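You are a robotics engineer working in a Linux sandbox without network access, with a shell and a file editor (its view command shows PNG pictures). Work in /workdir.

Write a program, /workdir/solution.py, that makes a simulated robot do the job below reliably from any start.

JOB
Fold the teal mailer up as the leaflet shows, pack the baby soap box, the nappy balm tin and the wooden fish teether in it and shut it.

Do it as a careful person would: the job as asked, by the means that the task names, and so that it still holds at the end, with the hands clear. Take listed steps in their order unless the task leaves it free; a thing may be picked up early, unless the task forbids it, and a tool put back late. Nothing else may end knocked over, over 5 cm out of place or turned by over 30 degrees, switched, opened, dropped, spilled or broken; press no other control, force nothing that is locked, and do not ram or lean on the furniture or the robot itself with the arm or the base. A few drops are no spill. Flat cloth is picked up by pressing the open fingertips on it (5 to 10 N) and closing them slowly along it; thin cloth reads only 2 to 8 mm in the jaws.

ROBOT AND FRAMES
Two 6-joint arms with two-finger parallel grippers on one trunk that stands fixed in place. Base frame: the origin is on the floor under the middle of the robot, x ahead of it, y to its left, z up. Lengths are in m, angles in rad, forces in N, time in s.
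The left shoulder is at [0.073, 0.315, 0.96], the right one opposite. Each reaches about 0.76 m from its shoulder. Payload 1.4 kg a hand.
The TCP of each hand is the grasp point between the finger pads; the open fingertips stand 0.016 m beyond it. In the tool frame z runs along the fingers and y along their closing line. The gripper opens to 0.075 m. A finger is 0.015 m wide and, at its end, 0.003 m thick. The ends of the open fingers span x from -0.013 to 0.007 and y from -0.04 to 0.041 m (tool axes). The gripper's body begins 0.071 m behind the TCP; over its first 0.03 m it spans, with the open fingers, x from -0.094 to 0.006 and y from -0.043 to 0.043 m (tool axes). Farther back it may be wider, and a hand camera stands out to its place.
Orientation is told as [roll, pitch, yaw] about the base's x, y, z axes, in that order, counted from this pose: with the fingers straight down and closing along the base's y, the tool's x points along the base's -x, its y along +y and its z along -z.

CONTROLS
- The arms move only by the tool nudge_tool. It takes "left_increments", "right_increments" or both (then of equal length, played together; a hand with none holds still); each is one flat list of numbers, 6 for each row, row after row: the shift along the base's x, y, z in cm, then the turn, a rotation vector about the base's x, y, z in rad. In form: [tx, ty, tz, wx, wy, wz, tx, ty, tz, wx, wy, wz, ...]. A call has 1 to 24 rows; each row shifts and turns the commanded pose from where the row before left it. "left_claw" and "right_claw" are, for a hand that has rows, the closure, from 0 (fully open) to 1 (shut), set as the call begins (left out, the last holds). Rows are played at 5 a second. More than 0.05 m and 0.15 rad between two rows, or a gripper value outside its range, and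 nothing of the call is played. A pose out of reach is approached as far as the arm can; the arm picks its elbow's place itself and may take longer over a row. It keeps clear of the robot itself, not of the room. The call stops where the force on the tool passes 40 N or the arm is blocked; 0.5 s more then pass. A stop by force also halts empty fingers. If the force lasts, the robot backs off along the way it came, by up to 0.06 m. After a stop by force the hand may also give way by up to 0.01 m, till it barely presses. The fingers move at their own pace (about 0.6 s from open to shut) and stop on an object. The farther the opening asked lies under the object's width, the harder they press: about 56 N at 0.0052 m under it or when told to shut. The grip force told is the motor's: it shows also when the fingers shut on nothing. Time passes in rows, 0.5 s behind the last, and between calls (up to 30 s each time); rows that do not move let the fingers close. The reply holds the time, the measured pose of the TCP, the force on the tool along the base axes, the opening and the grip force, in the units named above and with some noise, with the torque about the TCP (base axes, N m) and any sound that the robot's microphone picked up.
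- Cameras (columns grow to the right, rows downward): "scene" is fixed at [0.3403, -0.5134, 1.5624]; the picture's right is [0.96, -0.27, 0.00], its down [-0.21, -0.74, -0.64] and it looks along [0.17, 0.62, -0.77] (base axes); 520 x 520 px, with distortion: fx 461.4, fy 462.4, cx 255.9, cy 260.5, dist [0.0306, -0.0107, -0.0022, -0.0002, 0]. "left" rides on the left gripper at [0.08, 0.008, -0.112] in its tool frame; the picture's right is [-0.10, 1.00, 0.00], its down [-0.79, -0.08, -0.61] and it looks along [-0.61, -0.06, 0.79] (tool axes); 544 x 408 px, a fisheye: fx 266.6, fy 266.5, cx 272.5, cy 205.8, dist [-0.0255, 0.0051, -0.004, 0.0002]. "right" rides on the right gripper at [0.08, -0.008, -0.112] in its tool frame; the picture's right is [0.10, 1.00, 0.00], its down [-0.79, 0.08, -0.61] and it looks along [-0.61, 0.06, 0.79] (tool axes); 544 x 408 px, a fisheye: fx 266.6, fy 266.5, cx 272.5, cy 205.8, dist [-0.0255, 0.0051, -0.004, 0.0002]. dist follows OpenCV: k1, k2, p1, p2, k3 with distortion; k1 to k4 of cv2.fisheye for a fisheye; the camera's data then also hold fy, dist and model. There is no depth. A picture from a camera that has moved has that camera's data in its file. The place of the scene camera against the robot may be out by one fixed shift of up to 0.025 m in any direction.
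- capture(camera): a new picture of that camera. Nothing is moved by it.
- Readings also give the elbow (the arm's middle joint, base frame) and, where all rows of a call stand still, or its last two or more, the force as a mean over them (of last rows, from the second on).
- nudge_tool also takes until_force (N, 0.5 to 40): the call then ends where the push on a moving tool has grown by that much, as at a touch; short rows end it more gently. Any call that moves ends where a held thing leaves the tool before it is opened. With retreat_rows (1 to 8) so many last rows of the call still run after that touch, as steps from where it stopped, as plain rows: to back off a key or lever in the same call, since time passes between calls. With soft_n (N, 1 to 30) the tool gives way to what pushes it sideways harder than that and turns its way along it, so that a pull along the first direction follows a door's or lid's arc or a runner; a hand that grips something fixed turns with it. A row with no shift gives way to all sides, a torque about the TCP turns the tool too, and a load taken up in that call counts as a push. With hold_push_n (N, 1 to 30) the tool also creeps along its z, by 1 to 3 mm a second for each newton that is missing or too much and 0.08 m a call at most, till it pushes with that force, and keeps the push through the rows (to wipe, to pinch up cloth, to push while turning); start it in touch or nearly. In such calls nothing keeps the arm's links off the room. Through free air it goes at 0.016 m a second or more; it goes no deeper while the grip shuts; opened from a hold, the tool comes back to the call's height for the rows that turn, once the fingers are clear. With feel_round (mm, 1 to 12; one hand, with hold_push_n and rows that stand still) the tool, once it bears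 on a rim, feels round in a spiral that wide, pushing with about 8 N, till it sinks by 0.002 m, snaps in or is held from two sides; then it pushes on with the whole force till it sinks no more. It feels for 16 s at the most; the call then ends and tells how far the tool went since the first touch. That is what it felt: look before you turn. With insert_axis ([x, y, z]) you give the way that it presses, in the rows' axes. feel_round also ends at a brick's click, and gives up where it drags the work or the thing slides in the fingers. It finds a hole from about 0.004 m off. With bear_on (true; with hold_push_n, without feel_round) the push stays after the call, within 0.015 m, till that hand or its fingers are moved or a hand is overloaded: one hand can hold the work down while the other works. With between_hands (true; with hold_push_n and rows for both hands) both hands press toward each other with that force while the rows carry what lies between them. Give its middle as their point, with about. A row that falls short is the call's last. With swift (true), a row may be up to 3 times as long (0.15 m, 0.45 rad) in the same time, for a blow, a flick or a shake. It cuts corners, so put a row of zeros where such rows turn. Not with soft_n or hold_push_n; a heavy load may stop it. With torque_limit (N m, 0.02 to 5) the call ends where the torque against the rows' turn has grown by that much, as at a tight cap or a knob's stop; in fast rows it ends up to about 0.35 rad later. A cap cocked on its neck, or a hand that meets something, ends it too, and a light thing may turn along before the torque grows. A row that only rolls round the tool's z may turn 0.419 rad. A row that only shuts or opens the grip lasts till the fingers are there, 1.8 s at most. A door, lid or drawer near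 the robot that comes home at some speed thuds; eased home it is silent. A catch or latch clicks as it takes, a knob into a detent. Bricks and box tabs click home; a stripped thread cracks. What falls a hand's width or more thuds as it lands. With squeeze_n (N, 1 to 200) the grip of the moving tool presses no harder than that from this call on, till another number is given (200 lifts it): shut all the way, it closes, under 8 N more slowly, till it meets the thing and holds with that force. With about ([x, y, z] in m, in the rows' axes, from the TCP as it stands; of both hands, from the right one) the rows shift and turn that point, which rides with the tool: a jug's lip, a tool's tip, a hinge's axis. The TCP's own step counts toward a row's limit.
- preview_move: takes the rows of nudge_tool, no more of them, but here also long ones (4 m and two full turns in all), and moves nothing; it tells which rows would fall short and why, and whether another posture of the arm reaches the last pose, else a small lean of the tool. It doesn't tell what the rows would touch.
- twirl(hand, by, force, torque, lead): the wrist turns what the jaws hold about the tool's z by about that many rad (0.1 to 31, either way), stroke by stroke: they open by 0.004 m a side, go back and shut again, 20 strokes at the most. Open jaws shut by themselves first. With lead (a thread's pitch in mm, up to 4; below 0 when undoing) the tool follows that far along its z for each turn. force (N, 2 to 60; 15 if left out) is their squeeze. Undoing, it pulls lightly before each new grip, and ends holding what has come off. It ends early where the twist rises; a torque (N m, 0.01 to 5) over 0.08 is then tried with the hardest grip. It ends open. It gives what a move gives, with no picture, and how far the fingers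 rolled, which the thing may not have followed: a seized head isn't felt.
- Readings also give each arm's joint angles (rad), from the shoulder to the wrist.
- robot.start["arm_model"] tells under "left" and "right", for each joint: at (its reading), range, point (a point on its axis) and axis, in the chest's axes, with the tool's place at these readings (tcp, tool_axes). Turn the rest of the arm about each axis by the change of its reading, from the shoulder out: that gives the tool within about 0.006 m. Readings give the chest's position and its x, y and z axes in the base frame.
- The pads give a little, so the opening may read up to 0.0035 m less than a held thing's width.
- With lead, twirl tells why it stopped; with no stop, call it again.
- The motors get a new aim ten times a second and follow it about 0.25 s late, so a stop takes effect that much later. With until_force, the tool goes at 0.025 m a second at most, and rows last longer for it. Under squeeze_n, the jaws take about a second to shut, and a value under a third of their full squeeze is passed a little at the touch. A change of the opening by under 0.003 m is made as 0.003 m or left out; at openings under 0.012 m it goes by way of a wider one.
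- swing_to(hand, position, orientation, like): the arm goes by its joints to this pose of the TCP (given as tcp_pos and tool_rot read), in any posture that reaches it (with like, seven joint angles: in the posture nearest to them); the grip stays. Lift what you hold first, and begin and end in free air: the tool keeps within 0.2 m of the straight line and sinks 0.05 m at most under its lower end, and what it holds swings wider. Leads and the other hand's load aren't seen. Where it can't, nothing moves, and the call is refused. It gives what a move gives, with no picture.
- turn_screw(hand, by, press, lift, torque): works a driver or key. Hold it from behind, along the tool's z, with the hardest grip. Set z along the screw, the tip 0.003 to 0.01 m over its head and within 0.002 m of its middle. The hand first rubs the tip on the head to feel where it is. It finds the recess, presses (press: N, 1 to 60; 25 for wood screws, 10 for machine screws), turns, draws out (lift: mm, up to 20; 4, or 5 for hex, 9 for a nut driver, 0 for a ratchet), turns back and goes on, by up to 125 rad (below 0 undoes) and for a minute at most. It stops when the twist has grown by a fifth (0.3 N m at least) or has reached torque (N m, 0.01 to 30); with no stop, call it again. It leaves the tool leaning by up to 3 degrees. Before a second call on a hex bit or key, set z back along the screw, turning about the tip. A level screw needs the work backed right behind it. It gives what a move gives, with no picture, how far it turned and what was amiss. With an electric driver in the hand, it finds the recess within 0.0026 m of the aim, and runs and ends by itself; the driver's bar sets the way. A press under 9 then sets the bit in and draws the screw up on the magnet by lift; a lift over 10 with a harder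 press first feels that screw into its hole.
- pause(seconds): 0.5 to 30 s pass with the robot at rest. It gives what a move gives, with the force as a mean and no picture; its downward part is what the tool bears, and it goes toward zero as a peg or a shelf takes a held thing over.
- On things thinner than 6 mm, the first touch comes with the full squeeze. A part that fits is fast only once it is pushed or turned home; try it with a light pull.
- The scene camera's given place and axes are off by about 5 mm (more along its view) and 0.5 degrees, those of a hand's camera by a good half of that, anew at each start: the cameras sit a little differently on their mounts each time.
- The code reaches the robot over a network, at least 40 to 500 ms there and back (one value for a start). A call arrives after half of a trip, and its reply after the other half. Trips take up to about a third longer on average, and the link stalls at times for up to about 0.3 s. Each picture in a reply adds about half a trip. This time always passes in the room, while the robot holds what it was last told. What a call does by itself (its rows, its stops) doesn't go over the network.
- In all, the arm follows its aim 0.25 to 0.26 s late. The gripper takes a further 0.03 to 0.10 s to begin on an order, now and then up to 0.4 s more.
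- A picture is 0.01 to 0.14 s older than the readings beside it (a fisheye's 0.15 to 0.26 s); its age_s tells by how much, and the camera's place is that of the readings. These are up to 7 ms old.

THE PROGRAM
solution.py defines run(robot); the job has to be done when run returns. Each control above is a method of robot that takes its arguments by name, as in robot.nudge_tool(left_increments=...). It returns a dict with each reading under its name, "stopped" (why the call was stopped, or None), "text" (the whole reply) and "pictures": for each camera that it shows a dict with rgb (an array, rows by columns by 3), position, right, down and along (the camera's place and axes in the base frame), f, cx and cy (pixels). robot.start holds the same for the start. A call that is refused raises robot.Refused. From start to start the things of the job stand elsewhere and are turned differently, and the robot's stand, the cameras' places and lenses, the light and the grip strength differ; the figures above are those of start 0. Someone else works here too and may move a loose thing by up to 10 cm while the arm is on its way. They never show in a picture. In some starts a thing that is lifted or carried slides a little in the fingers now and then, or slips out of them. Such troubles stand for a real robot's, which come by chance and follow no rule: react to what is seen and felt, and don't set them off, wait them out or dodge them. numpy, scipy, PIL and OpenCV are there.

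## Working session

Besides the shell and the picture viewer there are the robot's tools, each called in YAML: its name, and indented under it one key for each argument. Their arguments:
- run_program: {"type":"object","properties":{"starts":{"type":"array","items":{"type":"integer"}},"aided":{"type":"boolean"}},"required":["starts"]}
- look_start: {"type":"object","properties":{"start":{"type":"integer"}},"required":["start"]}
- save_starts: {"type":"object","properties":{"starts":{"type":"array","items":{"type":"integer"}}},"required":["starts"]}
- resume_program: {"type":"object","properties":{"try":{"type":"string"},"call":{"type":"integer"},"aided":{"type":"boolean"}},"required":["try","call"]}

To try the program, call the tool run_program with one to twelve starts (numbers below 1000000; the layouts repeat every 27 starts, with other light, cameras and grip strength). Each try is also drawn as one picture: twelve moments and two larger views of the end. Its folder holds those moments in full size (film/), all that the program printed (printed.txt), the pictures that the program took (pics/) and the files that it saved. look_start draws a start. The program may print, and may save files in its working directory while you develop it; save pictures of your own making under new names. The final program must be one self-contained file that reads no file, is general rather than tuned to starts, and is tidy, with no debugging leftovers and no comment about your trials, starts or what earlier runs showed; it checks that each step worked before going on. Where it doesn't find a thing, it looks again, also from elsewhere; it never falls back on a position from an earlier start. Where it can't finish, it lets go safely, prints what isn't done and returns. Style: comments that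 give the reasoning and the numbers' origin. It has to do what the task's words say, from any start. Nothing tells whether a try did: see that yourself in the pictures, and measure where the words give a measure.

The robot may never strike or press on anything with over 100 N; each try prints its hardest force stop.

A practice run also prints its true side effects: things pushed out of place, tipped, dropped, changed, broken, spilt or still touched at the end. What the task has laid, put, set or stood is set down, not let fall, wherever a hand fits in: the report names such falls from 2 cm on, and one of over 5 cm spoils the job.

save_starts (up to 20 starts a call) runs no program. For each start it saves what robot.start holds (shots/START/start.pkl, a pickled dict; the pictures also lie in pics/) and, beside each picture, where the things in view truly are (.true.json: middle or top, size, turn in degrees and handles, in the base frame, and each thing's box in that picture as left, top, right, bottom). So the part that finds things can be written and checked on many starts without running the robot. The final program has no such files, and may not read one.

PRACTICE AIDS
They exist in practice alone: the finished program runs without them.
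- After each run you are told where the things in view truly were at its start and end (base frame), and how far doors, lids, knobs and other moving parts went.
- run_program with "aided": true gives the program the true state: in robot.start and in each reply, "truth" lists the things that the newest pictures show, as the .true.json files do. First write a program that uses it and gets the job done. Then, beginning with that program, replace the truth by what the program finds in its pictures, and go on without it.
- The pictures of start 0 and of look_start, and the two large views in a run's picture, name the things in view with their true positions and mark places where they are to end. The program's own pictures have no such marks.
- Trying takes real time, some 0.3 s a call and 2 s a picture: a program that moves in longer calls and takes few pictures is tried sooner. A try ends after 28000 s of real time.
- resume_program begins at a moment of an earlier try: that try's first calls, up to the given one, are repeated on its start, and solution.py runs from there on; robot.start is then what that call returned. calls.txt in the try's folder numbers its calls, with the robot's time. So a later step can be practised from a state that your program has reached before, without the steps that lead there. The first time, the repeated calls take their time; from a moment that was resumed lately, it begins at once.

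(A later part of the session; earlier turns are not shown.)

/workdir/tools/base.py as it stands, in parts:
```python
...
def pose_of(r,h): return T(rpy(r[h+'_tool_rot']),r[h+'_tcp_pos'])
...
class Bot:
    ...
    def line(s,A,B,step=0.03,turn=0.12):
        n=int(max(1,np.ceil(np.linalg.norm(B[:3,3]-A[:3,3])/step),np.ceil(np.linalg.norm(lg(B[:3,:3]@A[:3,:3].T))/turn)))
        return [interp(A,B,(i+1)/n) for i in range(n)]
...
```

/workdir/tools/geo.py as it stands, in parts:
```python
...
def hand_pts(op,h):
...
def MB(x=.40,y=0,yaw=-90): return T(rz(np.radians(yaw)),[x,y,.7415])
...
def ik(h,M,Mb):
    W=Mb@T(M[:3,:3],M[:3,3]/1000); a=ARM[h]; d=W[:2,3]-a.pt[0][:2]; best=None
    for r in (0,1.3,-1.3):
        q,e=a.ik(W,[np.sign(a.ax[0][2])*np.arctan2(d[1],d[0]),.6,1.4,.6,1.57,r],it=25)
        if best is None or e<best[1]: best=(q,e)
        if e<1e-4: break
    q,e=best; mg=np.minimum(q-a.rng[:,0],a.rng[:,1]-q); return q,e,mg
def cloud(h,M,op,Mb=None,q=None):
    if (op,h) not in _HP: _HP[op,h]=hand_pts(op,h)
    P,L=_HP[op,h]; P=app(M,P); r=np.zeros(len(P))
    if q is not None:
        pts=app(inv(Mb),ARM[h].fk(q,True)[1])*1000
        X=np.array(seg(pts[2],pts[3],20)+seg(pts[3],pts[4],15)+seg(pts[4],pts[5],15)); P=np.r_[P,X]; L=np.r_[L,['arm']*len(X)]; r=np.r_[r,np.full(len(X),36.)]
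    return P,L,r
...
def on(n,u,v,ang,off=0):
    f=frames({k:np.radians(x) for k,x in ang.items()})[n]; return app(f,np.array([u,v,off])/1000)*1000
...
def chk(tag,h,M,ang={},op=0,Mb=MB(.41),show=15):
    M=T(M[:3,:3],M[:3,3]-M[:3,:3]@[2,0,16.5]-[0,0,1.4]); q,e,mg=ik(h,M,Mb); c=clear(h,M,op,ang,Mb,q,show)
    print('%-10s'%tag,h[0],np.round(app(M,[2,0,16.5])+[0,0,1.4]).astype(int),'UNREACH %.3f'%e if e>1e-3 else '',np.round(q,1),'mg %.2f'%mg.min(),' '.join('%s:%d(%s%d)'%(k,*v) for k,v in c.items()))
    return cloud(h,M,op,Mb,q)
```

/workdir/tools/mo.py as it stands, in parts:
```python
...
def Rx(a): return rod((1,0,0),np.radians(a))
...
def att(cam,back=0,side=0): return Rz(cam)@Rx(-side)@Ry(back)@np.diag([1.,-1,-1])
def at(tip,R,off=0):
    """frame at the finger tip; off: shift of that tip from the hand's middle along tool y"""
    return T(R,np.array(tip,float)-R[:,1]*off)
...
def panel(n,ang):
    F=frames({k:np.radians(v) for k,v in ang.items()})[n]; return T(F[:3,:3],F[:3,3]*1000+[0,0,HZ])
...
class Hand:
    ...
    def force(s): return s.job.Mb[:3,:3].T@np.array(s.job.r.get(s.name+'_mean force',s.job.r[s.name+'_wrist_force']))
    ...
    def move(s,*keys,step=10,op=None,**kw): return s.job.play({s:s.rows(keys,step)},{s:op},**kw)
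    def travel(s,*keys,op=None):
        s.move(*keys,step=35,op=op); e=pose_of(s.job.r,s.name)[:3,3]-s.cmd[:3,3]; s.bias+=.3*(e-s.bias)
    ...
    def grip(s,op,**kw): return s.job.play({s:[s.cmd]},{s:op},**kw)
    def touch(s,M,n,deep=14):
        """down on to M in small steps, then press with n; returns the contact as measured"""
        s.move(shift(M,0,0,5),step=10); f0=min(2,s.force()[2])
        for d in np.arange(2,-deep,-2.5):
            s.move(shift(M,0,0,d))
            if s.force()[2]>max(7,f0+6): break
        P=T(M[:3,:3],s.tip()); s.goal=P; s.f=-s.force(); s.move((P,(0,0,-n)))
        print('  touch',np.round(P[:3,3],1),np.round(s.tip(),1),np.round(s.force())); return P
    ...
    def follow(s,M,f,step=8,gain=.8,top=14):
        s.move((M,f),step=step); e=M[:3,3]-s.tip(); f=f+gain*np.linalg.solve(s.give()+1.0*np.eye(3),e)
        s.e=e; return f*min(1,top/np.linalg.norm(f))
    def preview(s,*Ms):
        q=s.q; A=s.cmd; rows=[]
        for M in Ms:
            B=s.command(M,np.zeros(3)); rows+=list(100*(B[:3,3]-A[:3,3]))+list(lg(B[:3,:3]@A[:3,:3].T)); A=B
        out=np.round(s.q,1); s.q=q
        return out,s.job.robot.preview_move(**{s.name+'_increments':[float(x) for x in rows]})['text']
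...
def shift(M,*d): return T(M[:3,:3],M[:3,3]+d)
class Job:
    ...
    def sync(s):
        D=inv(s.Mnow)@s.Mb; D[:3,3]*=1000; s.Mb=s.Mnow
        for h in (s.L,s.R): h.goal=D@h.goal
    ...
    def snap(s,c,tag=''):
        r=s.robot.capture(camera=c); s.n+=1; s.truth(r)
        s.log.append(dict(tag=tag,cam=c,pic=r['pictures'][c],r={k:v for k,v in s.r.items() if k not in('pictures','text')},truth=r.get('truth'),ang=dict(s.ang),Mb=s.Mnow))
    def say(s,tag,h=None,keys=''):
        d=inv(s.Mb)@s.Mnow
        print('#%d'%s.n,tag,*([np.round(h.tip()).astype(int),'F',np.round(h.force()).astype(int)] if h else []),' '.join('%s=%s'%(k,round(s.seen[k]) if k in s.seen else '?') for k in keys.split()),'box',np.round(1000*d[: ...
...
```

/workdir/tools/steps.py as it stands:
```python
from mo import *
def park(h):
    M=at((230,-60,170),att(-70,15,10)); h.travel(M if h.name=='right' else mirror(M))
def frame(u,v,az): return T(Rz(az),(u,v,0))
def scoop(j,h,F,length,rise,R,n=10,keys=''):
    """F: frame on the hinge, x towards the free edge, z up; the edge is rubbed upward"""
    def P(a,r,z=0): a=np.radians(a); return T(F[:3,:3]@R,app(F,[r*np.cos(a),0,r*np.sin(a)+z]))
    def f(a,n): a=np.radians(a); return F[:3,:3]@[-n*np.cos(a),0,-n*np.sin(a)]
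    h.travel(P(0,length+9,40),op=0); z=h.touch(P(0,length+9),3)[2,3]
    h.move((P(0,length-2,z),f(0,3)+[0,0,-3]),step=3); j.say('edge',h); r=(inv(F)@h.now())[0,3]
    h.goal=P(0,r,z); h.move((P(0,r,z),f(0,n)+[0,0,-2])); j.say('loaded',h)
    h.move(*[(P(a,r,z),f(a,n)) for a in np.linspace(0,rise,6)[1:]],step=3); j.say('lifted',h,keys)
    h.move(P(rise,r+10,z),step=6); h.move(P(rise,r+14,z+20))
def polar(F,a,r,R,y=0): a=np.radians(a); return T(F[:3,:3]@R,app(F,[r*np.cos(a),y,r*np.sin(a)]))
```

resume_program:
  try: "038_start9"
  call: 108
  aided: true

```text
start 9: the program ran to its end; ended at 155 s after 16 calls; force stops 1, the hardest at 40 N; side effects: gift mailer is still touched; picture: runs/042_start9/film.png
truly, at the start (base frame, m): teal mailer middle [0.333, 0.003, 0.741], turned -91.0 degrees; baby soap box middle [0.469, 0.451, 0.749], turned 64.0 degrees; teal mailer inside top [0.337, 0.003, 0.743], turned -91.0 degrees; nappy balm tin middle [0.491, 0.267, 0.749], turned -99.0 degrees; wooden fish teether middle [0.286, -0.413, 0.749], turned 152.0 degrees; teal mailer right outer wall middle [0.33, -0.13, 0.741], turned to -0.0 degrees (shut 90.0, open 0.0); teal mailer right wall top middle [0.329, -0.162, 0.741], turned to 0.0 degrees (shut 90.0, open 0.0); teal mailer right front ear middle [0.249, -0.119, 0.741], turned to -0.0 degrees (shut 90.0, open 0.0); teal mailer right back ear middle [0.412, -0.123, 0.741], turned to 0.0 degrees (shut 90.0, open 0.0); teal mailer right inner wall middle [0.329, -0.194, 0.741], turned to 0.0 degrees (shut 90.0, open 0.0); teal mailer front wall middle [0.25, 0.005, 0.741], turned to 0.0 degrees (shut 90.0, open 0.0); teal mailer back wall middle [0.416, 0.001, 0.741], turned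 to -0.0 degrees (shut 90.0, open 0.0); teal mailer left wall top middle [0.337, 0.167, 0.741], turned to 0.0 degrees (shut 90.0, open 0.0); teal mailer left outer wall middle [0.336, 0.135, 0.741], turned to -0.0 degrees (shut 90.0, open 0.0); teal mailer left front ear middle [0.254, 0.128, 0.741], turned to -0.0 degrees (shut 90.0, open 0.0); teal mailer left inner wall middle [0.338, 0.199, 0.741], turned to 0.0 degrees (shut 90.0, open 0.0)
truly, at the end (base frame, m): teal mailer middle [0.437, 0.013, 0.741], turned -93.0 degrees; baby soap box middle [0.469, 0.451, 0.749], turned 64.0 degrees; teal mailer inside top [0.441, 0.013, 0.743], turned -93.0 degrees; nappy balm tin middle [0.491, 0.267, 0.749], turned -99.0 degrees; wooden fish teether middle [0.286, -0.413, 0.749], turned 152.0 degrees; teal mailer front wall middle [0.354, 0.018, 0.741], turned to 0.0 degrees (shut 90.0, open 0.0); teal mailer back wall middle [0.498, 0.009, 0.77], turned to 75.2 degrees (shut 90.0, open 0.0); teal mailer right front ear middle [0.348, -0.106, 0.742], turned to 0.2 degrees (shut 90.0, open 0.0); teal mailer left outer wall middle [0.444, 0.145, 0.742], turned to 0.5 degrees (shut 90.0, open 0.0); teal mailer left back ear middle [0.513, 0.131, 0.766], turned to -22.1 degrees (shut 90.0, open 0.0); teal mailer lid middle [0.54, 0.007, 0.837], turned to -26.4 degrees (shut 90.0, open 0.0); teal mailer left front ear middle [0.362, 0.141, 0.742], turned to 0.5 degrees (shut 90.0, open 0.0); teal mailer left wall top middle [0.446, 0.178, 0.742], turned to -0.1 degrees (shut 90.0, open 0.0); teal mailer left lid wing middle [0.547, 0.12, 0.838], turned to 0.1 degrees (shut 90.0, open 0.0); teal mailer right outer wall middle [0.429, -0.119, 0.742], turned to 0.2 degrees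 (shut 90.0, open 0.0); teal mailer right back ear middle [0.499, -0.113, 0.766], turned to -21.9 degrees (shut 90.0, open 0.0)
truly, parts that move: teal mailer right outer wall turns from 90 (shut) to 0 (open) degrees: -0 at the start, -0 to 0.2 on the way, 0.2 at the end; teal mailer right wall top turns from 90 (shut) to 0 (open) degrees: 0 at the start, 0 to 0 on the way, 0 at the end; teal mailer right front ear turns from 90 (shut) to 0 (open) degrees: -0 at the start, -0 to 0.2 on the way, 0.2 at the end; teal mailer right back ear turns from 90 (shut) to 0 (open) degrees: 0 at the start, -22.2 to 0 on the way, -21.9 at the end; teal mailer right inner wall turns from 90 (shut) to 0 (open) degrees: 0 at the start, 0 to 0 on the way, 0 at the end; teal mailer front wall turns from 90 (shut) to 0 (open) degrees: 0 at the start, 0 to 1.1 on the way, 0 at the end; teal mailer back wall turns from 90 (shut) to 0 (open) degrees: -0 at the start, -0 to 75.2 on the way, 75.2 at the end; teal mailer left wall top turns from 90 (shut) to 0 (open) degrees: 0 at the start, -0.1 to 0 on the way, -0.1 at the end
state 138.4_0.4437_0.0408_0.7578_0.3046_-0.1748_0.8883.pkl 0.0004 138.4
  touch [  27.8 -122.2    1.9] [  25.9 -122.5    2.4] [-3.  2.  4.]
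#12 loaded [  33 -114    0] F [  2 -11   2] F=0 box [0 0] 0
[60.2  5.2  0.2]
  ! ['stopped in row 3 (left hand): the force on the tool passed its limit at 40 N (the readings are from after the stop); the commanded pose is now the measured one']
ABORT at [('solution.py', 14)]
calls 16 {'B': 75, 'lid': -26, 'eBR': -22, 'eBL': -22}
```

```bash
cd /workdir; cat > v/t.py <<'E'
import sys; sys.path.insert(0,'/workdir/tools')
from geo import *
def G(B,lid,w,back,d=20): return panel('wR',dict(B=B,lid=lid,wR=w))@at((92.3+d+12,168,0),att(-90,back,90))@T(p=(0,0,12))
def PF(F,lean=30,u=-45,r=36): return panel('F',dict(F=F))@at((u,-54-r,0),att(180,lean,90))
ang=dict(B=84,lid=-25,eBR=-26,eBL=-26)
for x,y,yaw,phi,z in ((.39,0,-120,25,25),(.39,.03,-120,30,30),(.41,0,-125,30,30),(.40,0,-110,30,30),(.41,0,-125,40,40)):
    Mb=MB(x,y,yaw)@T(p=(0,.054,z/1000))@T(Rx(-phi))@T(p=(0,-.054,0))
    print(x,y,yaw,phi,z)
    for h,M in (('right',G(84,-25,0,-20)),('left',PF(0)),('left',PF(0,r=75))):
        M2=T(M[:3,:3],M[:3,3]-M[:3,:3]@[2,0,16.5]-[0,0,1.4]); q,e,mg=ik(h,M2,Mb); pts=ARM[h].fk(q,True)[1]
        P,L,r=cloud(h,M2,75 if h=='left' else 0); zz=app(Mb,P/1000)[:,2].min()-.74
        print('  ',h,np.round(q,1),round(e,3),'mg %.2f'%mg.min(),'wrist',np.round(pts[3],2),np.round(pts[5],2),'zmin %.3f'%zz)
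    print('   tuck',np.round(app(Mb,np.array([on('tuck',u,269,ang) for u in(-88,88)])/1000),3))
for F in (45,65,90,110,130,135): chk('F%d'%F,'left',PF(F),dict(ang,F=F),Mb=MB(.43))
E
python v/t.py
```

```text
0.39 0 -120 25 25
   right [-0.1  0.7  2.  -0.1  0.2  0. ] 0.0 mg 0.19 wrist [ 0.4  -0.34  0.97] [ 0.45 -0.31  0.9 ] zmin 0.059
   left [ 0.5  0.5  3.  -1.5  1.  -1.6] 0.0 mg 0.05 wrist [0.17 0.24 0.94] [0.24 0.17 0.89] zmin 0.051
   left [ 0.5  0.4  3.1 -1.5  1.  -1.6] 0.022 mg 0.00 wrist [0.15 0.25 0.95] [0.23 0.19 0.91] zmin 0.067
   tuck [[ 0.619 -0.031  0.904]
 [ 0.531 -0.183  0.904]]
0.39 0.03 -120 30 30
   right [-0.   0.7  2.1 -0.4  0.2  0.3] 0.0 mg 0.21 wrist [ 0.4  -0.31  0.95] [ 0.46 -0.28  0.89] zmin 0.060
   left [ 0.4  0.2  2.9 -1.   0.9 -1.7] 0.0 mg 0.11 wrist [0.18 0.25 0.97] [0.26 0.2  0.92] zmin 0.069
   left [ 0.4 -0.1  3.  -0.8  0.9 -1.7] 0.0 mg 0.01 wrist [0.15 0.27 0.99] [0.23 0.22 0.94] zmin 0.088
   tuck [[ 0.629 -0.007  0.895]
 [ 0.541 -0.159  0.895]]
0.41 0 -125 30 30
   right [-0.1  0.7  2.1 -0.5  0.2  0.3] 0.0 mg 0.20 wrist [ 0.39 -0.34  0.95] [ 0.45 -0.32  0.89] zmin 0.060
   left [ 0.4  0.3  2.8 -0.9  0.9 -1.7] 0.0 mg 0.29 wrist [0.22 0.23 0.98] [0.29 0.18 0.92] zmin 0.069
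   left [ 0.4  0.   2.9 -0.7  0.8 -1.7] 0.0 mg 0.18 wrist [0.19 0.25 1.  ] [0.26 0.2  0.94] zmin 0.088
   tuck [[ 0.645 -0.057  0.895]
 [ 0.544 -0.201  0.895]]
0.4 0 -110 30 30
   right [-0.1  1.1  1.2  1.   0.2 -0.6] 0.0 mg 0.13 wrist [ 0.53 -0.33  0.97] [ 0.52 -0.3   0.89] zmin 0.060
   left [ 0.7  0.3  2.9 -1.2  1.3 -1.4] 0.0 mg 0.14 wrist [0.17 0.21 0.97] [0.24 0.14 0.92] zmin 0.069
   left [ 0.8  0.   3.  -1.   1.4 -1.4] 0.0 mg 0.03 wrist [0.14 0.23 0.99] [0.21 0.15 0.94] zmin 0.088
   tuck [[ 0.642  0.006  0.895]
 [ 0.582 -0.16   0.895]]
0.41 0 -125 40 40
   right [-0.2  0.8  2.  -0.5  0.2  0.5] 0.0 mg 0.13 wrist [ 0.4  -0.35  0.92] [ 0.47 -0.33  0.87] zmin 0.061
   left [ 0.4  0.1  2.5 -0.2  0.9 -1.7] 0.0 mg 0.33 wrist [0.26 0.21 1.04] [0.31 0.16 0.97] zmin 0.103
   left [ 0.4 -0.1  2.6 -0.1  0.9 -1.8] 0.0 mg 0.31 wrist [0.23 0.23 1.07] [0.29 0.18 1.  ] zmin 0.128
   tuck [[ 0.661 -0.068  0.873]
 [ 0.56  -0.212  0.873]]
F45        l [-45 -79  27]  [ 0.9  0.5  2.7 -0.9  1.7 -1. ] mg 0.40 F:-1(f+13)
F65        l [-45 -69  34]  [ 0.7  0.4  2.4 -0.3  1.4 -0.9] mg 0.64 F:-1(f+13)
F90        l [-45 -54  37]  [ 0.6  0.5  1.9  0.4  1.1 -0.9] mg 1.10 F:-1(f+13)
F110       l [-45 -42  35]  [ 0.5  0.8  1.4  0.9  1.  -1. ] mg 0.64 F:-1(f+13)
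F130       l [-45 -31  29] UNREACH 0.032 [ 0.4  1.4  0.5  1.5  0.8 -1.1] mg 0.00 F:-1(f+13) B:6(body101) lid:-33(arm188) tuck:-35(arm213) eBL:9(body101) wL:-21(arm188)
F135       l [-45 -29  27] UNREACH 0.061 [ 0.4  1.6  0.2  1.5  0.8 -1.2] mg 0.00 F:-1(f+13) B:0(body101) lid:-32(arm163) tuck:-33(arm226) eBL:3(body113) wL:-17(arm180)
```

```bash
cd /workdir; cat > solution.py <<'E'
import sys; sys.path.insert(0,'/workdir/tools')
from steps import *
def tilt(phi): return T(p=(0,54,0))@T(Rx(-phi))@T(p=(0,-54,0))
def PF(F,lean=30,u=45,r=36): return panel('F',dict(F=F))@at((u,-54-r,0),att(0,lean,-90))
@guarded
def run(j,L,R):
    R.grip(25); M=R.goal; R.move(T(M[:3,:3],M[:3,3]+(40,-12,12)),step=12); R.travel(at((220,20,150),att(-70,10,40)),op=50); j.snap('scene'); j.sync(); j.say('open',R,'B lid wR')
    A=att(180,15,45); L.move(shift(L.goal,0,0,15)); 
    def lidp(phi,off): return T(A,(tilt(phi)@panel('lid',dict(B=j.ang['B'],lid=j.ang['lid']))@[0,165,off,1])[:3])
    L.travel(lidp(0,25)); L.move(lidp(0,2),lidp(10,2),lidp(20,2),step=6); j.snap('scene','tip'); j.snap('left','tip'); j.say('tipped',L,'B lid F')
    R.travel(at((150,-110,150),att(0,25,-20)))
    def K(back,lean,el):
        E=tilt(20)@[45,-112.6,1.4,1]; Rr=att(0,lean,el-90); return T(Rr,E[:3]+Rr[:,2]*(25-back))
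    for lean,el in ((30,45),(40,45),(20,45),(30,55),(30,38)): print(lean,el,*R.preview(K(45,lean,el),K(0,lean,el)))
    R.travel(K(50,30,48)); j.snap('right','prefork'); R.move(K(0,30,48)); j.snap('right','fork'); R.grip(0); print(j.r['right_opening']); j.snap('right','pinch'); j.snap('scene','pinch'); j.say('pinch',R,'B lid F')
E
```

```text
(no output)
```

resume_program:
  try: "036_start9"
  call: 87
  aided: true

```text
start 9: the program ran to its end; ended at 131 s after 19 calls; force stops 0; side effects: gift mailer lid is still touched; picture: runs/043_start9/film.png
truly, at the start (base frame, m): teal mailer middle [0.333, 0.003, 0.741], turned -91.0 degrees; baby soap box middle [0.469, 0.451, 0.749], turned 64.0 degrees; teal mailer inside top [0.337, 0.003, 0.743], turned -91.0 degrees; nappy balm tin middle [0.491, 0.267, 0.749], turned -99.0 degrees; wooden fish teether middle [0.286, -0.413, 0.749], turned 152.0 degrees; teal mailer right outer wall middle [0.33, -0.13, 0.741], turned to -0.0 degrees (shut 90.0, open 0.0); teal mailer right wall top middle [0.329, -0.162, 0.741], turned to 0.0 degrees (shut 90.0, open 0.0); teal mailer right front ear middle [0.249, -0.119, 0.741], turned to -0.0 degrees (shut 90.0, open 0.0); teal mailer right back ear middle [0.412, -0.123, 0.741], turned to 0.0 degrees (shut 90.0, open 0.0); teal mailer right inner wall middle [0.329, -0.194, 0.741], turned to 0.0 degrees (shut 90.0, open 0.0); teal mailer front wall middle [0.25, 0.005, 0.741], turned to 0.0 degrees (shut 90.0, open 0.0); teal mailer back wall middle [0.416, 0.001, 0.741], turned to -0.0 degrees (shut 90.0, open 0.0); teal mailer left wall top middle [0.337, 0.167, 0.741], turned to 0.0 degrees (shut 90.0, open 0.0); teal mailer left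 outer wall middle [0.336, 0.135, 0.741], turned to -0.0 degrees (shut 90.0, open 0.0); teal mailer left front ear middle [0.254, 0.128, 0.741], turned to -0.0 degrees (shut 90.0, open 0.0); teal mailer left inner wall middle [0.338, 0.199, 0.741], turned to 0.0 degrees (shut 90.0, open 0.0)
truly, at the end (base frame, m): teal mailer middle [0.375, 0.013, 0.756], turned -90.0 degrees; baby soap box middle [0.469, 0.451, 0.749], turned 64.0 degrees; teal mailer inside top [0.379, 0.013, 0.757], turned -90.0 degrees; nappy balm tin middle [0.491, 0.267, 0.749], turned -99.0 degrees; wooden fish teether middle [0.286, -0.413, 0.749], turned 152.0 degrees; teal mailer lid middle [0.499, 0.014, 0.826], turned to -25.7 degrees (shut 90.0, open 0.0); teal mailer back wall middle [0.442, 0.014, 0.771], turned to 72.3 degrees (shut 90.0, open 0.0); teal mailer tuck flap middle [0.563, 0.014, 0.871], turned to 0.1 degrees (shut 90.0, open 0.0); teal mailer right front ear middle [0.296, -0.111, 0.773], turned to 0.0 degrees (shut 90.0, open 0.0); teal mailer left lid wing middle [0.499, 0.127, 0.826], turned to 0.1 degrees (shut 90.0, open 0.0); teal mailer front wall middle [0.294, 0.013, 0.773], turned to 1.3 degrees (shut 90.0, open 0.0); teal mailer right lid wing middle [0.499, -0.099, 0.828], turned to 6.1 degrees (shut 90.0, open 0.0); teal mailer left back ear middle [0.448, 0.136, 0.765], turned to -19.6 degrees (shut 90.0, open 0.0); teal mailer right back ear middle [0.449, -0.108, 0.765], turned to -19.9 degrees (shut 90.0, open 0.0); teal mailer right outer wall middle [0.376, -0.119, 0.756], turned to 0.0 degrees (shut 90.0, open 0.0); teal mailer right wall top middle [0.376, -0.151, 0.756], turned to -0.0 degrees (shut 90.0, open 0.0)
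truly, parts that move: teal mailer right outer wall turns from 90 (shut) to 0 (open) degrees: -0 at the start, -0 to 0.5 on the way, 0 at the end; teal mailer right wall top turns from 90 (shut) to 0 (open) degrees: 0 at the start, 0 to 0 on the way, -0 at the end; teal mailer right front ear turns from 90 (shut) to 0 (open) degrees: -0 at the start, -0 to -0 on the way, 0 at the end; teal mailer right back ear turns from 90 (shut) to 0 (open) degrees: 0 at the start, -56.6 to 0.1 on the way, -19.9 at the end; teal mailer right inner wall turns from 90 (shut) to 0 (open) degrees: 0 at the start, 0 to 0 on the way, -0 at the end; teal mailer front wall turns from 90 (shut) to 0 (open) degrees: 0 at the start, 0 to 5.4 on the way, 1.3 at the end; teal mailer back wall turns from 90 (shut) to 0 (open) degrees: -0 at the start, -0 to 154.6 on the way, 72.3 at the end; teal mailer left wall top turns from 90 (shut) to 0 (open) degrees: 0 at the start, 0 to 0 on the way, -0 at the end
state 110.5_0.3166_0.0397_0.7531_0.4569_-0.1267_0.8536.pkl 0.0003 110.5
  unreachable right [153.  75. 116.] [-0.01  1.02  1.15  1.54  0.36 -1.6 ] 0.001
#4 open [228  21 150] F [ 0 -1  0] B=81 lid=-26 wR=6 box [0 0] 0
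#9 tipped [ -2 125  85] F [-1 -2  1] B=72 lid=-26 F=? box [1 6] 0
30 45 [ 1.2  0.4  2.7 -0.8  2.  -0.8] right hand would fall short: row 1, 2 (row 1: the arm would meet the robot's body; short by 0.027 m and 0.087 rad; no clear posture reaches the last pose from here; it does with the tool turned by [-0.192, 0.157, -0.052] rad about the base axes)
40 45 [ 1.1  0.5  2.8 -1.1  1.8 -0.9] right hand would fall short: row 1, 2 (row 1: the arm would meet the robot's body; short by 0.024 m and 0.105 rad; no clear posture reaches the last pose from here; it does with the tool turned by [-0.122, 0.192, 0.14] rad about the base axes)
20 45 [ 1.2  0.4  2.6 -0.5  2.1 -0.7] right hand would fall short: row 1, 2 (row 1: the arm would meet the robot's body; short by 0.03 m and 0.105 rad; no clear posture reaches the last pose from here; it does with the tool turned by [-0.192, 0.017, -0.175] rad about the base axes)
30 55 [ 1.1  0.3  2.6 -0.6  1.8 -0.7] every row is in reach
30 38 [ 1.2  0.5  2.7 -1.   2.1 -0.9] right hand would fall short: row 1, 2 (row 1: the arm would meet the robot's body; short by 0.038 m and 0.175 rad; no clear posture reaches the last pose from here; it does with the tool turned by [-0.384, 0.332, -0.14] rad about the base axes)
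  ! ["right hand out of reach, approached as far as the arm can: row 4 (row 4: the arm would meet the robot's body; short by 0.018 m and 0.052 rad)"]
ABORT at [('solution.py', 15)]
calls 14 {'F': 1, 'B': 72, 'lid': -26, 'eBR': -20, 'wR': 6, 'eBL': -20}
```

```bash
cd /workdir; cat > solution.py <<'E'
import sys,re; sys.path.insert(0,'/workdir/tools')
from steps import *
def run(robot):
    r=robot.start; arm=Arm(r,'right'); A=pose_of(r,'right'); rng=np.random.default_rng(0); out=[]
    while len(out)<500:
        R=rz(-np.pi/2)@att(rng.uniform(-100,30),rng.uniform(-10,45),rng.uniform(-65,30)); p=np.array([rng.uniform(.22,.38),rng.uniform(-.3,.06),rng.uniform(.75,.88)]); B=T(R,p)
        q,e=arm.ik(B,[np.arctan2(p[1]+.315,p[0]-.073),.5,2,0,1.57,0])
        if e>1e-4: continue
        t=robot.preview_move(right_increments=[float(x) for x in np.r_[100*(p-A[:3,3]),lg(R@A[:3,:3].T)]])['text']; out.append((B,q,t))
    pickle.dump(out,open('prev.pkl','wb'))
E
```

```text
(no output)
```

run_program:
  starts: [9]

```text
start 9: the program ran to its end; ended at 119 s after 500 calls; force stops 0; side effects: none; picture: runs/044_start9/film.png
truly, at the start (base frame, m): teal mailer middle [0.333, 0.003, 0.741], turned -91.0 degrees; baby soap box middle [0.469, 0.451, 0.749], turned 64.0 degrees; teal mailer inside top [0.337, 0.003, 0.743], turned -91.0 degrees; nappy balm tin middle [0.491, 0.267, 0.749], turned -99.0 degrees; wooden fish teether middle [0.286, -0.413, 0.749], turned 152.0 degrees; teal mailer right outer wall middle [0.33, -0.13, 0.741], turned to -0.0 degrees (shut 90.0, open 0.0); teal mailer right wall top middle [0.329, -0.162, 0.741], turned to 0.0 degrees (shut 90.0, open 0.0); teal mailer right front ear middle [0.249, -0.119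, 0.741], turned to -0.0 degrees (shut 90.0, open 0.0); teal mailer right back ear middle [0.412, -0.123, 0.741], turned to 0.0 degrees (shut 90.0, open 0.0); teal mailer right inner wall middle [0.329, -0.194, 0.741], turned to 0.0 degrees (shut 90.0, open 0.0); teal mailer front wall middle [0.25, 0.005, 0.741], turned to 0.0 degrees (shut 90.0, open 0.0); teal mailer back wall middle [0.416, 0.001, 0.741], turned to -0.0 degrees (shut 90.0, open 0.0); teal mailer left wall top middle [0.337, 0.167, 0.741], turned to 0.0 degrees (shut 90.0, open 0.0); teal mailer left outer wall middle [0.336, 0.135, 0.741], turned to -0.0 degrees (shut 90.0, open 0.0); teal mailer left front ear middle [0.254, 0.128, 0.741], turned to -0.0 degrees (shut 90.0, open 0.0); teal mailer left inner wall middle [0.338, 0.199, 0.741], turned to 0.0 degrees (shut 90.0, open 0.0)
truly, at the end (base frame, m): teal mailer middle [0.333, 0.003, 0.741], turned -91.0 degrees; baby soap box middle [0.469, 0.451, 0.749], turned 64.0 degrees; teal mailer inside top [0.337, 0.003, 0.743], turned -91.0 degrees; nappy balm tin middle [0.491, 0.267, 0.749], turned -99.0 degrees; wooden fish teether middle [0.286, -0.413, 0.749], turned 152.0 degrees; teal mailer right outer wall middle [0.33, -0.13, 0.741], turned to -0.0 degrees (shut 90.0, open 0.0); teal mailer right wall top middle [0.329, -0.162, 0.741], turned to 0.0 degrees (shut 90.0, open 0.0); teal mailer right front ear middle [0.249, -0.119, 0.741], turned to -0.0 degrees (shut 90.0, open 0.0); teal mailer right back ear middle [0.412, -0.123, 0.741], turned to 0.0 degrees (shut 90.0, open 0.0); teal mailer right inner wall middle [0.329, -0.194, 0.741], turned to 0.0 degrees (shut 90.0, open 0.0); teal mailer front wall middle [0.25, 0.005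, 0.741], turned to 0.0 degrees (shut 90.0, open 0.0); teal mailer back wall middle [0.416, 0.001, 0.741], turned to -0.0 degrees (shut 90.0, open 0.0); teal mailer left wall top middle [0.337, 0.167, 0.741], turned to 0.0 degrees (shut 90.0, open 0.0); teal mailer left outer wall middle [0.336, 0.135, 0.741], turned to -0.0 degrees (shut 90.0, open 0.0); teal mailer left front ear middle [0.254, 0.128, 0.741], turned to -0.0 degrees (shut 90.0, open 0.0); teal mailer left inner wall middle [0.338, 0.199, 0.741], turned to 0.0 degrees (shut 90.0, open 0.0)
truly, parts that move: teal mailer right outer wall turns from 90 (shut) to 0 (open) degrees: -0 at the start, -0 to -0 on the way, -0 at the end; teal mailer right wall top turns from 90 (shut) to 0 (open) degrees: 0 at the start, 0 to 0 on the way, 0 at the end; teal mailer right front ear turns from 90 (shut) to 0 (open) degrees: -0 at the start, -0 to -0 on the way, -0 at the end; teal mailer right back ear turns from 90 (shut) to 0 (open) degrees: 0 at the start, 0 to 0 on the way, 0 at the end; teal mailer right inner wall turns from 90 (shut) to 0 (open) degrees: 0 at the start, 0 to 0 on the way, 0 at the end; teal mailer front wall turns from 90 (shut) to 0 (open) degrees: 0 at the start, 0 to 0 on the way, 0 at the end; teal mailer back wall turns from 90 (shut) to 0 (open) degrees: -0 at the start, -0 to -0 on the way, -0 at the end; teal mailer left wall top turns from 90 (shut) to 0 (open) degrees: 0 at the start, 0 to 0 on the way, 0 at the end
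```

```bash
cd /workdir; cat > v/t.py <<'E'
import sys,re; sys.path.insert(0,'/workdir/tools')
from geo import *
D=pickle.load(open('runs/044_start9/prev.pkl','rb')); a=ARM['right']
from collections import Counter
print(Counter(re.sub(r'[-\d.]+','#',t)[:110] for _,_,t in D).most_common(6))
X=[];Y=[]
for B,q,t in D:
    if 'body' not in t and 'every' not in t: continue
    M,pts,axs,fr=a.fk(q,True); X.append([pts[2],pts[3],pts[4],pts[5],app(M,[.08,0,-.112]),app(M,[-.094,0,-.07]),app(M,[-.044,0,-.15])]); Y.append('body' in t)
X=np.array(X);Y=np.array(Y); print(len(Y),Y.sum())
im=np.full((600,1400,3),255,np.uint8)
for k,n in enumerate(['elbow','j4','j5','j6','cam','sail','cyl']):
    for P,y in zip(X[:,k],Y):
        c=(0,0,255) if y else (0,160,0)
        cv2.circle(im,(int(k*200+(P[0]+.0)*500),int(60-P[1]*500)),1,c,-1); cv2.circle(im,(int(k*200+(P[0])*500),int(590-(P[2]-.74)*500)),1,c,-1)
    cv2.putText(im,n,(k*200+5,12),0,.5,(0,0,0))
    for g in (0,.1,.2,.3): cv2.line(im,(int(k*200+g*500),15),(int(k*200+g*500),600),(200,200,200))
for g in (0,.1,.2,.3,.4): cv2.line(im,(0,int(60+g*500)),(1400,int(60+g*500)),(200,200,200)); cv2.line(im,(0,int(590-g*500)),(1400,int(590-g*500)),(200,200,255))
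cv2.imwrite('v/a.png',im)
E
python v/t.py
```

```text
[('every row is in reach', 363), ("right hand would fall short: row # (row #: the arm would meet the robot's body; short by # m and # rad; no cle", 70), ('right hand would fall short: row # (row #: the arm would meet the other arm; short by # m and # rad; no clear ', 51), ('right hand would fall short: row # (row #: the arm would meet the other arm; short by # m and # rad; another p', 16)]
433 70
```

View /workdir/v/a.png

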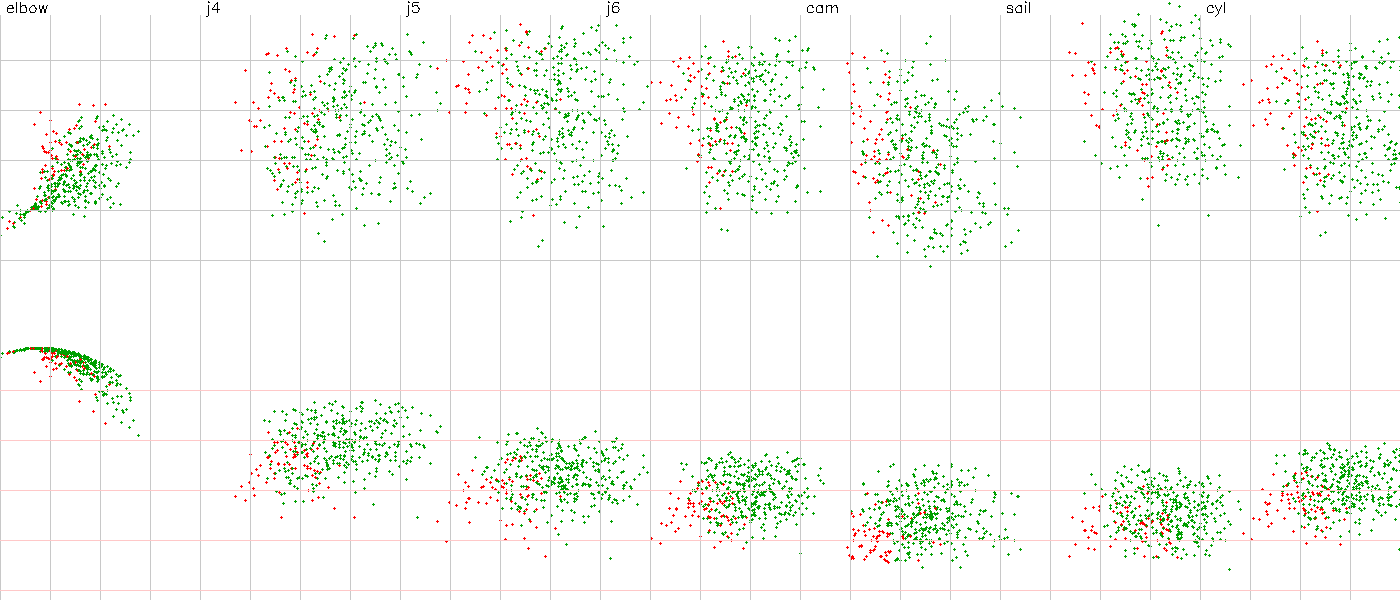

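```bash
cd /workdir; cat >> v/t.py <<'E'
from scipy.optimize import differential_evolution
def marg(p):
    x0,z0=p[:2]; dx=X[:,[1,2,3,4,5,6],0]-x0; dz=X[:,[1,2,3,4,5,6],2]-z0
    d=np.hypot(np.maximum(dx,0),np.maximum(dz,0))+np.minimum(np.maximum(dx,dz),0)-p[2:]
    return d
def loss(p): m=marg(p).min(1); return np.logaddexp(0,np.where(Y,m,-m)/.003).sum()
r=differential_evolution(loss,[(.1,.3),(.76,.95)]+[(0,.1)]*6,seed=0,maxiter=150,tol=1e-3); print(np.round(r.x,3),r.fun); m=marg(r.x); print(((m.min(1)<0)!=Y).sum(),np.bincount(m.argmin(1)[Y]))
for i in np.where((m.min(1)<0)!=Y)[0][:12]: print(Y[i],np.round(m[i].min(),3),np.round(X[i,[1,3,4]].ravel(),2))
E
python v/t.py
```

```text
[('every row is in reach', 363), ("right hand would fall short: row # (row #: the arm would meet the robot's body; short by # m and # rad; no cle", 70), ('right hand would fall short: row # (row #: the arm would meet the other arm; short by # m and # rad; no clear ', 51), ('right hand would fall short: row # (row #: the arm would meet the other arm; short by # m and # rad; another p', 16)]
433 70
[0.14  0.829 0.017 0.1   0.056 0.043 0.1   0.032] 66.05359618944681
16 [ 0  6  0 44 20]
False -0.021 [ 0.27 -0.08  1.03  0.24 -0.1   0.93  0.29 -0.22  0.92]
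False -0.003 [ 0.17 -0.08  0.93  0.22 -0.03  0.85  0.26 -0.14  0.84]
True 0.013 [ 0.19 -0.04  1.02  0.2  -0.05  0.92  0.15 -0.17  0.91]
False -0.018 [ 0.19 -0.3   0.98  0.22 -0.29  0.88  0.25 -0.39  0.82]
True 0.011 [ 0.21 -0.22  1.01  0.22 -0.22  0.9   0.18 -0.33  0.88]
False -0.0 [ 0.22 -0.24  1.04  0.26 -0.23  0.94  0.16 -0.23  0.87]
True 0.002 [ 0.17 -0.02  1.03  0.18 -0.04  0.93  0.14 -0.16  0.93]
True 0.02 [ 0.14  0.01  1.05  0.16  0.    0.96  0.1  -0.09  0.89]
True 0.035 [ 0.2  -0.23  1.06  0.22 -0.21  0.96  0.16 -0.32  0.92]
True 0.004 [ 0.17  0.02  1.01  0.19 -0.01  0.91  0.12 -0.11  0.89]
True 0.001 [ 0.23  0.01  1.03  0.26  0.02  0.93  0.18 -0.04  0.85]
False -0.004 [ 0.2  -0.14  1.01  0.22 -0.15  0.91  0.13 -0.24  0.87]
```

```bash
cd /workdir; cat > v/t2.py <<'E'
import sys,re; sys.path.insert(0,'/workdir/tools')
from geo import *
from scipy.optimize import differential_evolution
D=pickle.load(open('runs/044_start9/prev.pkl','rb')); a=ARM['right']
rows=[]
for B,q,t in D:
    if 'body' not in t and 'every' not in t: continue
    M,pts,axs,fr=a.fk(q,True); m=re.search(r'short by ([\d.]+) m and ([\d.]+)',t)
    rows.append((('body' in t),q,M,pts,(float(m[1]),float(m[2])) if m else (0,0),t))
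rows.sort(key=lambda r:r[4][0])
for y,q,M,pts,s,t in [r for r in rows if r[0]][:26]: print(s,np.round(q,1),'tcp',np.round(M[:3,3],2),'j5',np.round(pts[4],2),'cam',np.round(app(M,[.08,0,-.112]),2),re.findall(r'\[.*\]',t))
E
python v/t2.py
```

```text
(0.003, 0.035) [ 0.6 -0.4  2.9  0.   1.4 -1.3] tcp [ 0.26 -0.19  0.82] j5 [ 0.21 -0.2   0.99] cam [ 0.25 -0.31  0.89] ['[-0.227, 0.122, -0.035]']
(0.004, 0.035) [1.3 0.4 2.1 0.7 2.4 0.7] tcp [ 0.23 -0.05  0.85] j5 [0.14 0.05 0.98] cam [ 0.1  -0.09  0.89] ['[-0.157, -0.175, -0.105]']
(0.004, 0.035) [ 0.7 -0.3  2.8  0.4  1.7 -1.2] tcp [ 0.25 -0.21  0.83] j5 [ 0.21 -0.17  1.  ] cam [ 0.24 -0.3   0.93] ['[-0.07, 0.244, 0.017]']
(0.005, 0.087) [ 1.3  0.1  2.7 -0.2  2.5 -0.6] tcp [ 0.26 -0.1   0.86] j5 [ 0.12 -0.05  0.97] cam [ 0.17 -0.2   0.92] ['[-0.07, -0.192, -0.175]']
(0.006, 0.035) [ 0.5 -0.3  2.7  0.5  1.6 -0.6] tcp [ 0.22 -0.24  0.82] j5 [ 0.24 -0.2   1.  ] cam [ 0.16 -0.32  0.92] ['[-0.227, 0.122, -0.035]']
(0.007, 0.052) [1.2 0.3 2.5 0.7 2.7 0.7] tcp [ 0.24 -0.21  0.86] j5 [ 0.14 -0.06  0.92] cam [ 0.11 -0.22  0.89] ['[-0.052, 0.105, -0.227]']
(0.008, 0.052) [ 0.6 -0.2  2.8 -0.3  1.2  0.2] tcp [ 0.24 -0.09  0.84] j5 [ 0.24 -0.17  1.01] cam [ 0.15 -0.18  0.86] ['[-0.244, 0.087, -0.052]']
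(0.008, 0.017) [0.3 0.  2.8 0.  1.1 0.2] tcp [ 0.22 -0.17  0.79] j5 [ 0.28 -0.24  0.96] cam [ 0.13 -0.23  0.87] ['[-0.244, -0.017, -0.07]']
(0.008, 0.017) [0.7 0.5 2.3 0.1 1.3 0.4] tcp [ 0.25 -0.06  0.76] j5 [ 0.32 -0.08  0.93] cam [ 0.17 -0.12  0.85] ['[-0.227, 0.105, 0.035]']
(0.008, 0.07) [ 0.7 -0.2  2.7  0.2  1.2 -0.9] tcp [ 0.22 -0.15  0.82] j5 [ 0.23 -0.17  1.  ] cam [ 0.22 -0.27  0.88] ['[-0.209, 0.157, 0.052]']
(0.009, 0.035) [0.7 0.8 2.  1.1 2.3 1. ] tcp [ 0.24 -0.26  0.8 ] j5 [ 0.31 -0.1   0.86] cam [ 0.17 -0.16  0.86] ['[-0.175, 0.105, -0.157]']
(0.009, 0.035) [1.1 0.3 2.3 0.6 2.2 1. ] tcp [ 0.23 -0.13  0.81] j5 [ 0.2  -0.03  0.96] cam [ 0.11 -0.11  0.86] ['[-0.157, 0.122, -0.157]']
(0.01, 0.07) [ 0.9  0.9  2.7 -1.3  2.4 -0.9] tcp [ 0.35 -0.16  0.76] j5 [ 0.21 -0.1   0.87] cam [ 0.24 -0.24  0.8 ] ['[-0.105, 0.052, -0.227]']
(0.01, 0.052) [1.1 0.5 1.9 0.5 2.3 0.7] tcp [ 0.31 -0.02  0.81] j5 [0.25 0.06 0.97] cam [ 0.18 -0.04  0.85] ['[0.105, 0.244, 0.035]']
(0.011, 0.052) [ 1.   0.2  2.4 -0.2  1.9  0.7] tcp [ 0.3  -0.01  0.83] j5 [ 0.24 -0.03  1.  ] cam [ 0.17 -0.04  0.86] ['[-0.175, 0.175, -0.087]']
(0.011, 0.035) [ 0.6  0.1  2.6 -0.1  1.6  0.6] tcp [ 0.28 -0.14  0.79] j5 [ 0.28 -0.15  0.97] cam [ 0.16 -0.15  0.86] ['[-0.157, 0.209, -0.035]']
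(0.011, 0.052) [0.8 0.6 2.3 0.4 2.6 0.2] tcp [ 0.3  -0.25  0.78] j5 [ 0.27 -0.08  0.86] cam [ 0.18 -0.23  0.85] ['[-0.087, 0.105, -0.227]']
(0.012, 0.157) [ 1.3  0.2  2.8 -0.5  2.3 -0.9] tcp [ 0.27 -0.09  0.82] j5 [ 0.14 -0.06  0.95] cam [ 0.2  -0.19  0.89] ['[-0.332, 0.297, -0.279]']
(0.012, 0.07) [1.1 0.4 2.2 0.6 2.1 0. ] tcp [ 0.23 -0.13  0.81] j5 [ 0.21 -0.01  0.95] cam [ 0.15 -0.17  0.91] ['[-0.052, 0.227, -0.105]']
(0.013, 0.087) [1.2 0.6 2.  0.8 2.2 0.4] tcp [ 0.23 -0.09  0.81] j5 [0.18 0.04 0.92] cam [ 0.12 -0.11  0.89] ['[0.0, 0.471, -0.227]']
(0.013, 0.035) [ 0.4 -0.4  2.9 -0.   1.9  0. ] tcp [ 0.27 -0.27  0.82] j5 [ 0.23 -0.23  1.  ] cam [ 0.14 -0.28  0.86] ['[-0.175, 0.122, -0.157]']
(0.015, 0.122) [1.3 0.7 2.1 0.5 2.5 0.2] tcp [ 0.24 -0.09  0.79] j5 [0.14 0.03 0.87] cam [ 0.13 -0.14  0.86] ['[-0.07, 0.401, -0.314]']
(0.016, 0.122) [1.2 0.2 2.7 0.2 2.8 0.4] tcp [ 0.25 -0.21  0.85] j5 [ 0.13 -0.09  0.91] cam [ 0.12 -0.25  0.86] ['[0.035, 0.227, -0.105]']
(0.019, 0.087) [ 0.5  0.1  2.7  0.2  1.7 -0.7] tcp [ 0.22 -0.26  0.77] j5 [ 0.25 -0.2   0.94] cam [ 0.18 -0.33  0.88] ['[-0.105, 0.244, -0.017]']
(0.019, 0.262) [ 0.7  0.   3.  -0.6  1.  -1.3] tcp [ 0.24 -0.08  0.81] j5 [ 0.22 -0.17  0.96] cam [ 0.28 -0.21  0.83] ['[-0.349, 0.262, 0.297]']
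(0.02, 0.087) [0.8 0.6 2.4 0.9 2.6 1. ] tcp [ 0.23 -0.29  0.82] j5 [ 0.22 -0.12  0.87] cam [ 0.11 -0.23  0.85] ['[0.0, 0.122, -0.227]']
```

```bash
cd /workdir; cat >> v/t2.py <<'E'
print('----')
P,L=hand_pts(75,'right'); keep=np.isin(L,['body','cyl','cam']); P=P[keep][::2]/1000; L=L[keep][::2]
Y=np.array([r[0] for r in rows]); W=np.array([np.r_[app(r[2],P),np.array(seg(r[3][3]*1000,r[3][4]*1000,1e9)+[r[3][5]*1000])/1000] for r in rows]); L=np.r_[L,['arm']*3]
k=np.array([['body','cyl','cam','arm'].index(l) for l in L])
def marg(p):
    dx=W[...,0]-p[0]; dz=np.maximum(W[...,2]-p[1],p[2]-W[...,2])
    return (np.hypot(np.maximum(dx,0),np.maximum(dz,0))+np.minimum(np.maximum(dx,dz),0)-p[3:][k])
def loss(p): m=marg(p).min(1); return np.logaddexp(0,np.where(Y,m,-m)/.003).sum()
r=differential_evolution(loss,[(.1,.25),(.8,1),(.7,.95)]+[(-.02,.06)]*4,seed=0,maxiter=80,popsize=10,tol=1e-3); print(np.round(r.x,3),r.fun); m=marg(r.x); print(((m.min(1)<0)!=Y).sum(),np.bincount(k[m.argmin(1)][Y]))
for i in np.where((m.min(1)<0)!=Y)[0][:12]: print(Y[i],np.round(m[i].min(),3),np.round(rows[i][1],1),np.round(rows[i][2][:3,3],2))
E
python v/t2.py | sed -n '/----/,$p'
```

```text
----
[ 0.175  0.878  0.721 -0.001 -0.02  -0.02   0.02 ] 41.19991349273819
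19 [26  0 41  3]
False -0.002 [-0.   0.1  3.  -0.2  1.1 -1.7] [ 0.26 -0.27  0.75]
False -0.006 [ 0.7 -0.4  2.9  0.   1.8 -0.3] [ 0.25 -0.19  0.82]
False -0.013 [ 1.2  0.2  2.6 -0.3  2.1 -0.3] [ 0.26 -0.04  0.81]
False -0.004 [ 0.3 -0.1  2.7  0.1  1.7  0.3] [ 0.28 -0.22  0.8 ]
False -0.0 [ 0.8 -0.3  2.7 -0.1  1.7  0.1] [ 0.26 -0.1   0.85]
False -0.008 [0.9 0.2 2.6 0.3 2.3 0.2] [ 0.25 -0.23  0.8 ]
False -0.009 [ 0.9  0.4  2.3 -0.   1.4  1. ] [0.23 0.03 0.79]
False -0.003 [ 1.2  0.5  2.   0.3  1.9 -0.1] [ 0.25 -0.    0.78]
False -0.003 [ 1.   0.5  2.8 -1.2  1.7 -1.1] [ 0.31 -0.02  0.8 ]
False -0.006 [1.1 0.8 1.7 1.1 2.4 0.9] [ 0.28 -0.1   0.81]
True 0.003 [ 0.6 -0.4  2.9  0.   1.4 -1.3] [ 0.26 -0.19  0.82]
True 0.012 [ 0.7 -0.3  2.8  0.4  1.7 -1.2] [ 0.25 -0.21  0.83]
```

View /workdir/shots/3/pics/000_scene.png

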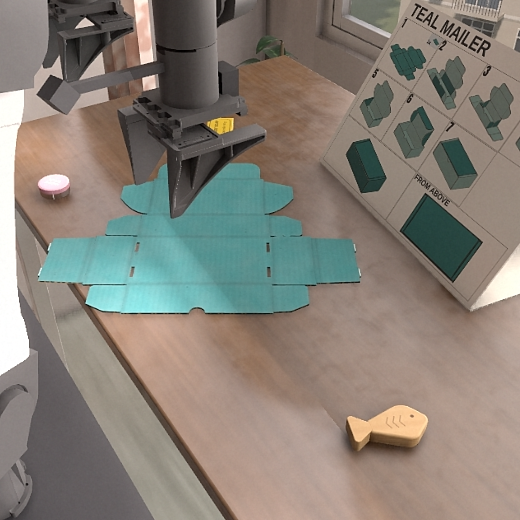

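```bash
cd /workdir; cat >> tools/steps.py <<'E'
def tilt(phi): return T(p=(0,54,0))@T(Rx(-phi))@T(p=(0,-54,0))
def PF(F,lean=30,u=45,r=36): return panel('F',dict(F=F))@at((u,-54-r,0),att(0,lean,-90))
def WG(B,lid,w,back,d=20): return panel('wR',dict(B=B,lid=lid,wR=w))@at((92.3+d+12,168,0),att(-90,back,90))@T(p=(0,0,12))
E
cat > solution.py <<'E'
import sys; sys.path.insert(0,'/workdir/tools')
from steps import *
@guarded
def run(j,L,R):
    w=j.ang['wR']
    L.move(shift(L.goal,0,0,25)); H=at((-20,-38,4),att(180,15,45)); L.travel(shift(H,0,0,25)); L.touch(H,22); j.snap('scene'); j.sync()
    R.move(WG(0,0,w,17)); R.grip(0); f=np.zeros(3); du=0
    for k in ((18,-3,44,17),(38,-12,40,14),(58,-24,34,5),(80,-35,26,-8),(100,-42,16,-18),(120,-47,4,-24),(138,-50,-8,-26),(142,-52,-20,-26)):
        f=R.follow(shift(WG(*k),du,0,0),f); f[0]=0; du+=.25*R.force()[0]*(abs(R.force()[0])>3); j.snap('scene','up'); j.say('up%d'%k[0],R,'B lid wR'); print('   e',np.round(R.e),'f',np.round(f),round(du))
    R.move((shift(WG(120,-42,-10,-26),du,0,0),f/2),shift(WG(100,-34,0,-22),du,0,0),shift(WG(82,-26,0,-17),du,0,0),step=10)
    R.grip(25); M=R.goal; R.move(T(M[:3,:3],M[:3,3]+(40,-12,12)),step=12); R.travel(at((220,20,150),att(-70,10,40)),op=50); j.snap('scene'); j.sync(); j.say('open',R,'B lid wR eBR')
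    A=att(180,15,45); L.move(shift(L.goal,0,0,10)); L.move(at((0,30,11),A),step=20); L.move(at((0,50+70,11),A),step=8); L.move(at((0,100,20),A)); j.snap('scene'); j.say('pushed',L,'B'); j.sync()
    def lidp(phi,off): return T(A,(tilt(phi)@panel('lid',dict(B=j.ang['B'],lid=j.ang['lid']))@[0,165,off,1])[:3])
    L.travel(at((0,30,70),A),lidp(0,25)); L.move(lidp(0,2),lidp(10,2),lidp(22,2),step=6); j.snap('scene','tip'); j.snap('left','tip'); j.say('tipped',L,'B lid F')
    R.travel(at((150,-100,150),att(0,25,-20)))
    def K(back,lean,el):
        E=tilt(20)@[45,-112.6,1.4,1]; Rr=att(0,lean,el-90); return T(Rr,E[:3]+Rr[:,2]*(25-back))
    R.travel(K(50,30,48)); j.snap('right','prefork'); R.move(K(0,30,48)); j.snap('right','fork'); R.grip(0); print(j.r['right_opening']); j.snap('right','pinch'); j.snap('scene','pinch'); j.say('pinch',R,'B lid F')
E
```

```text
(no output)
```

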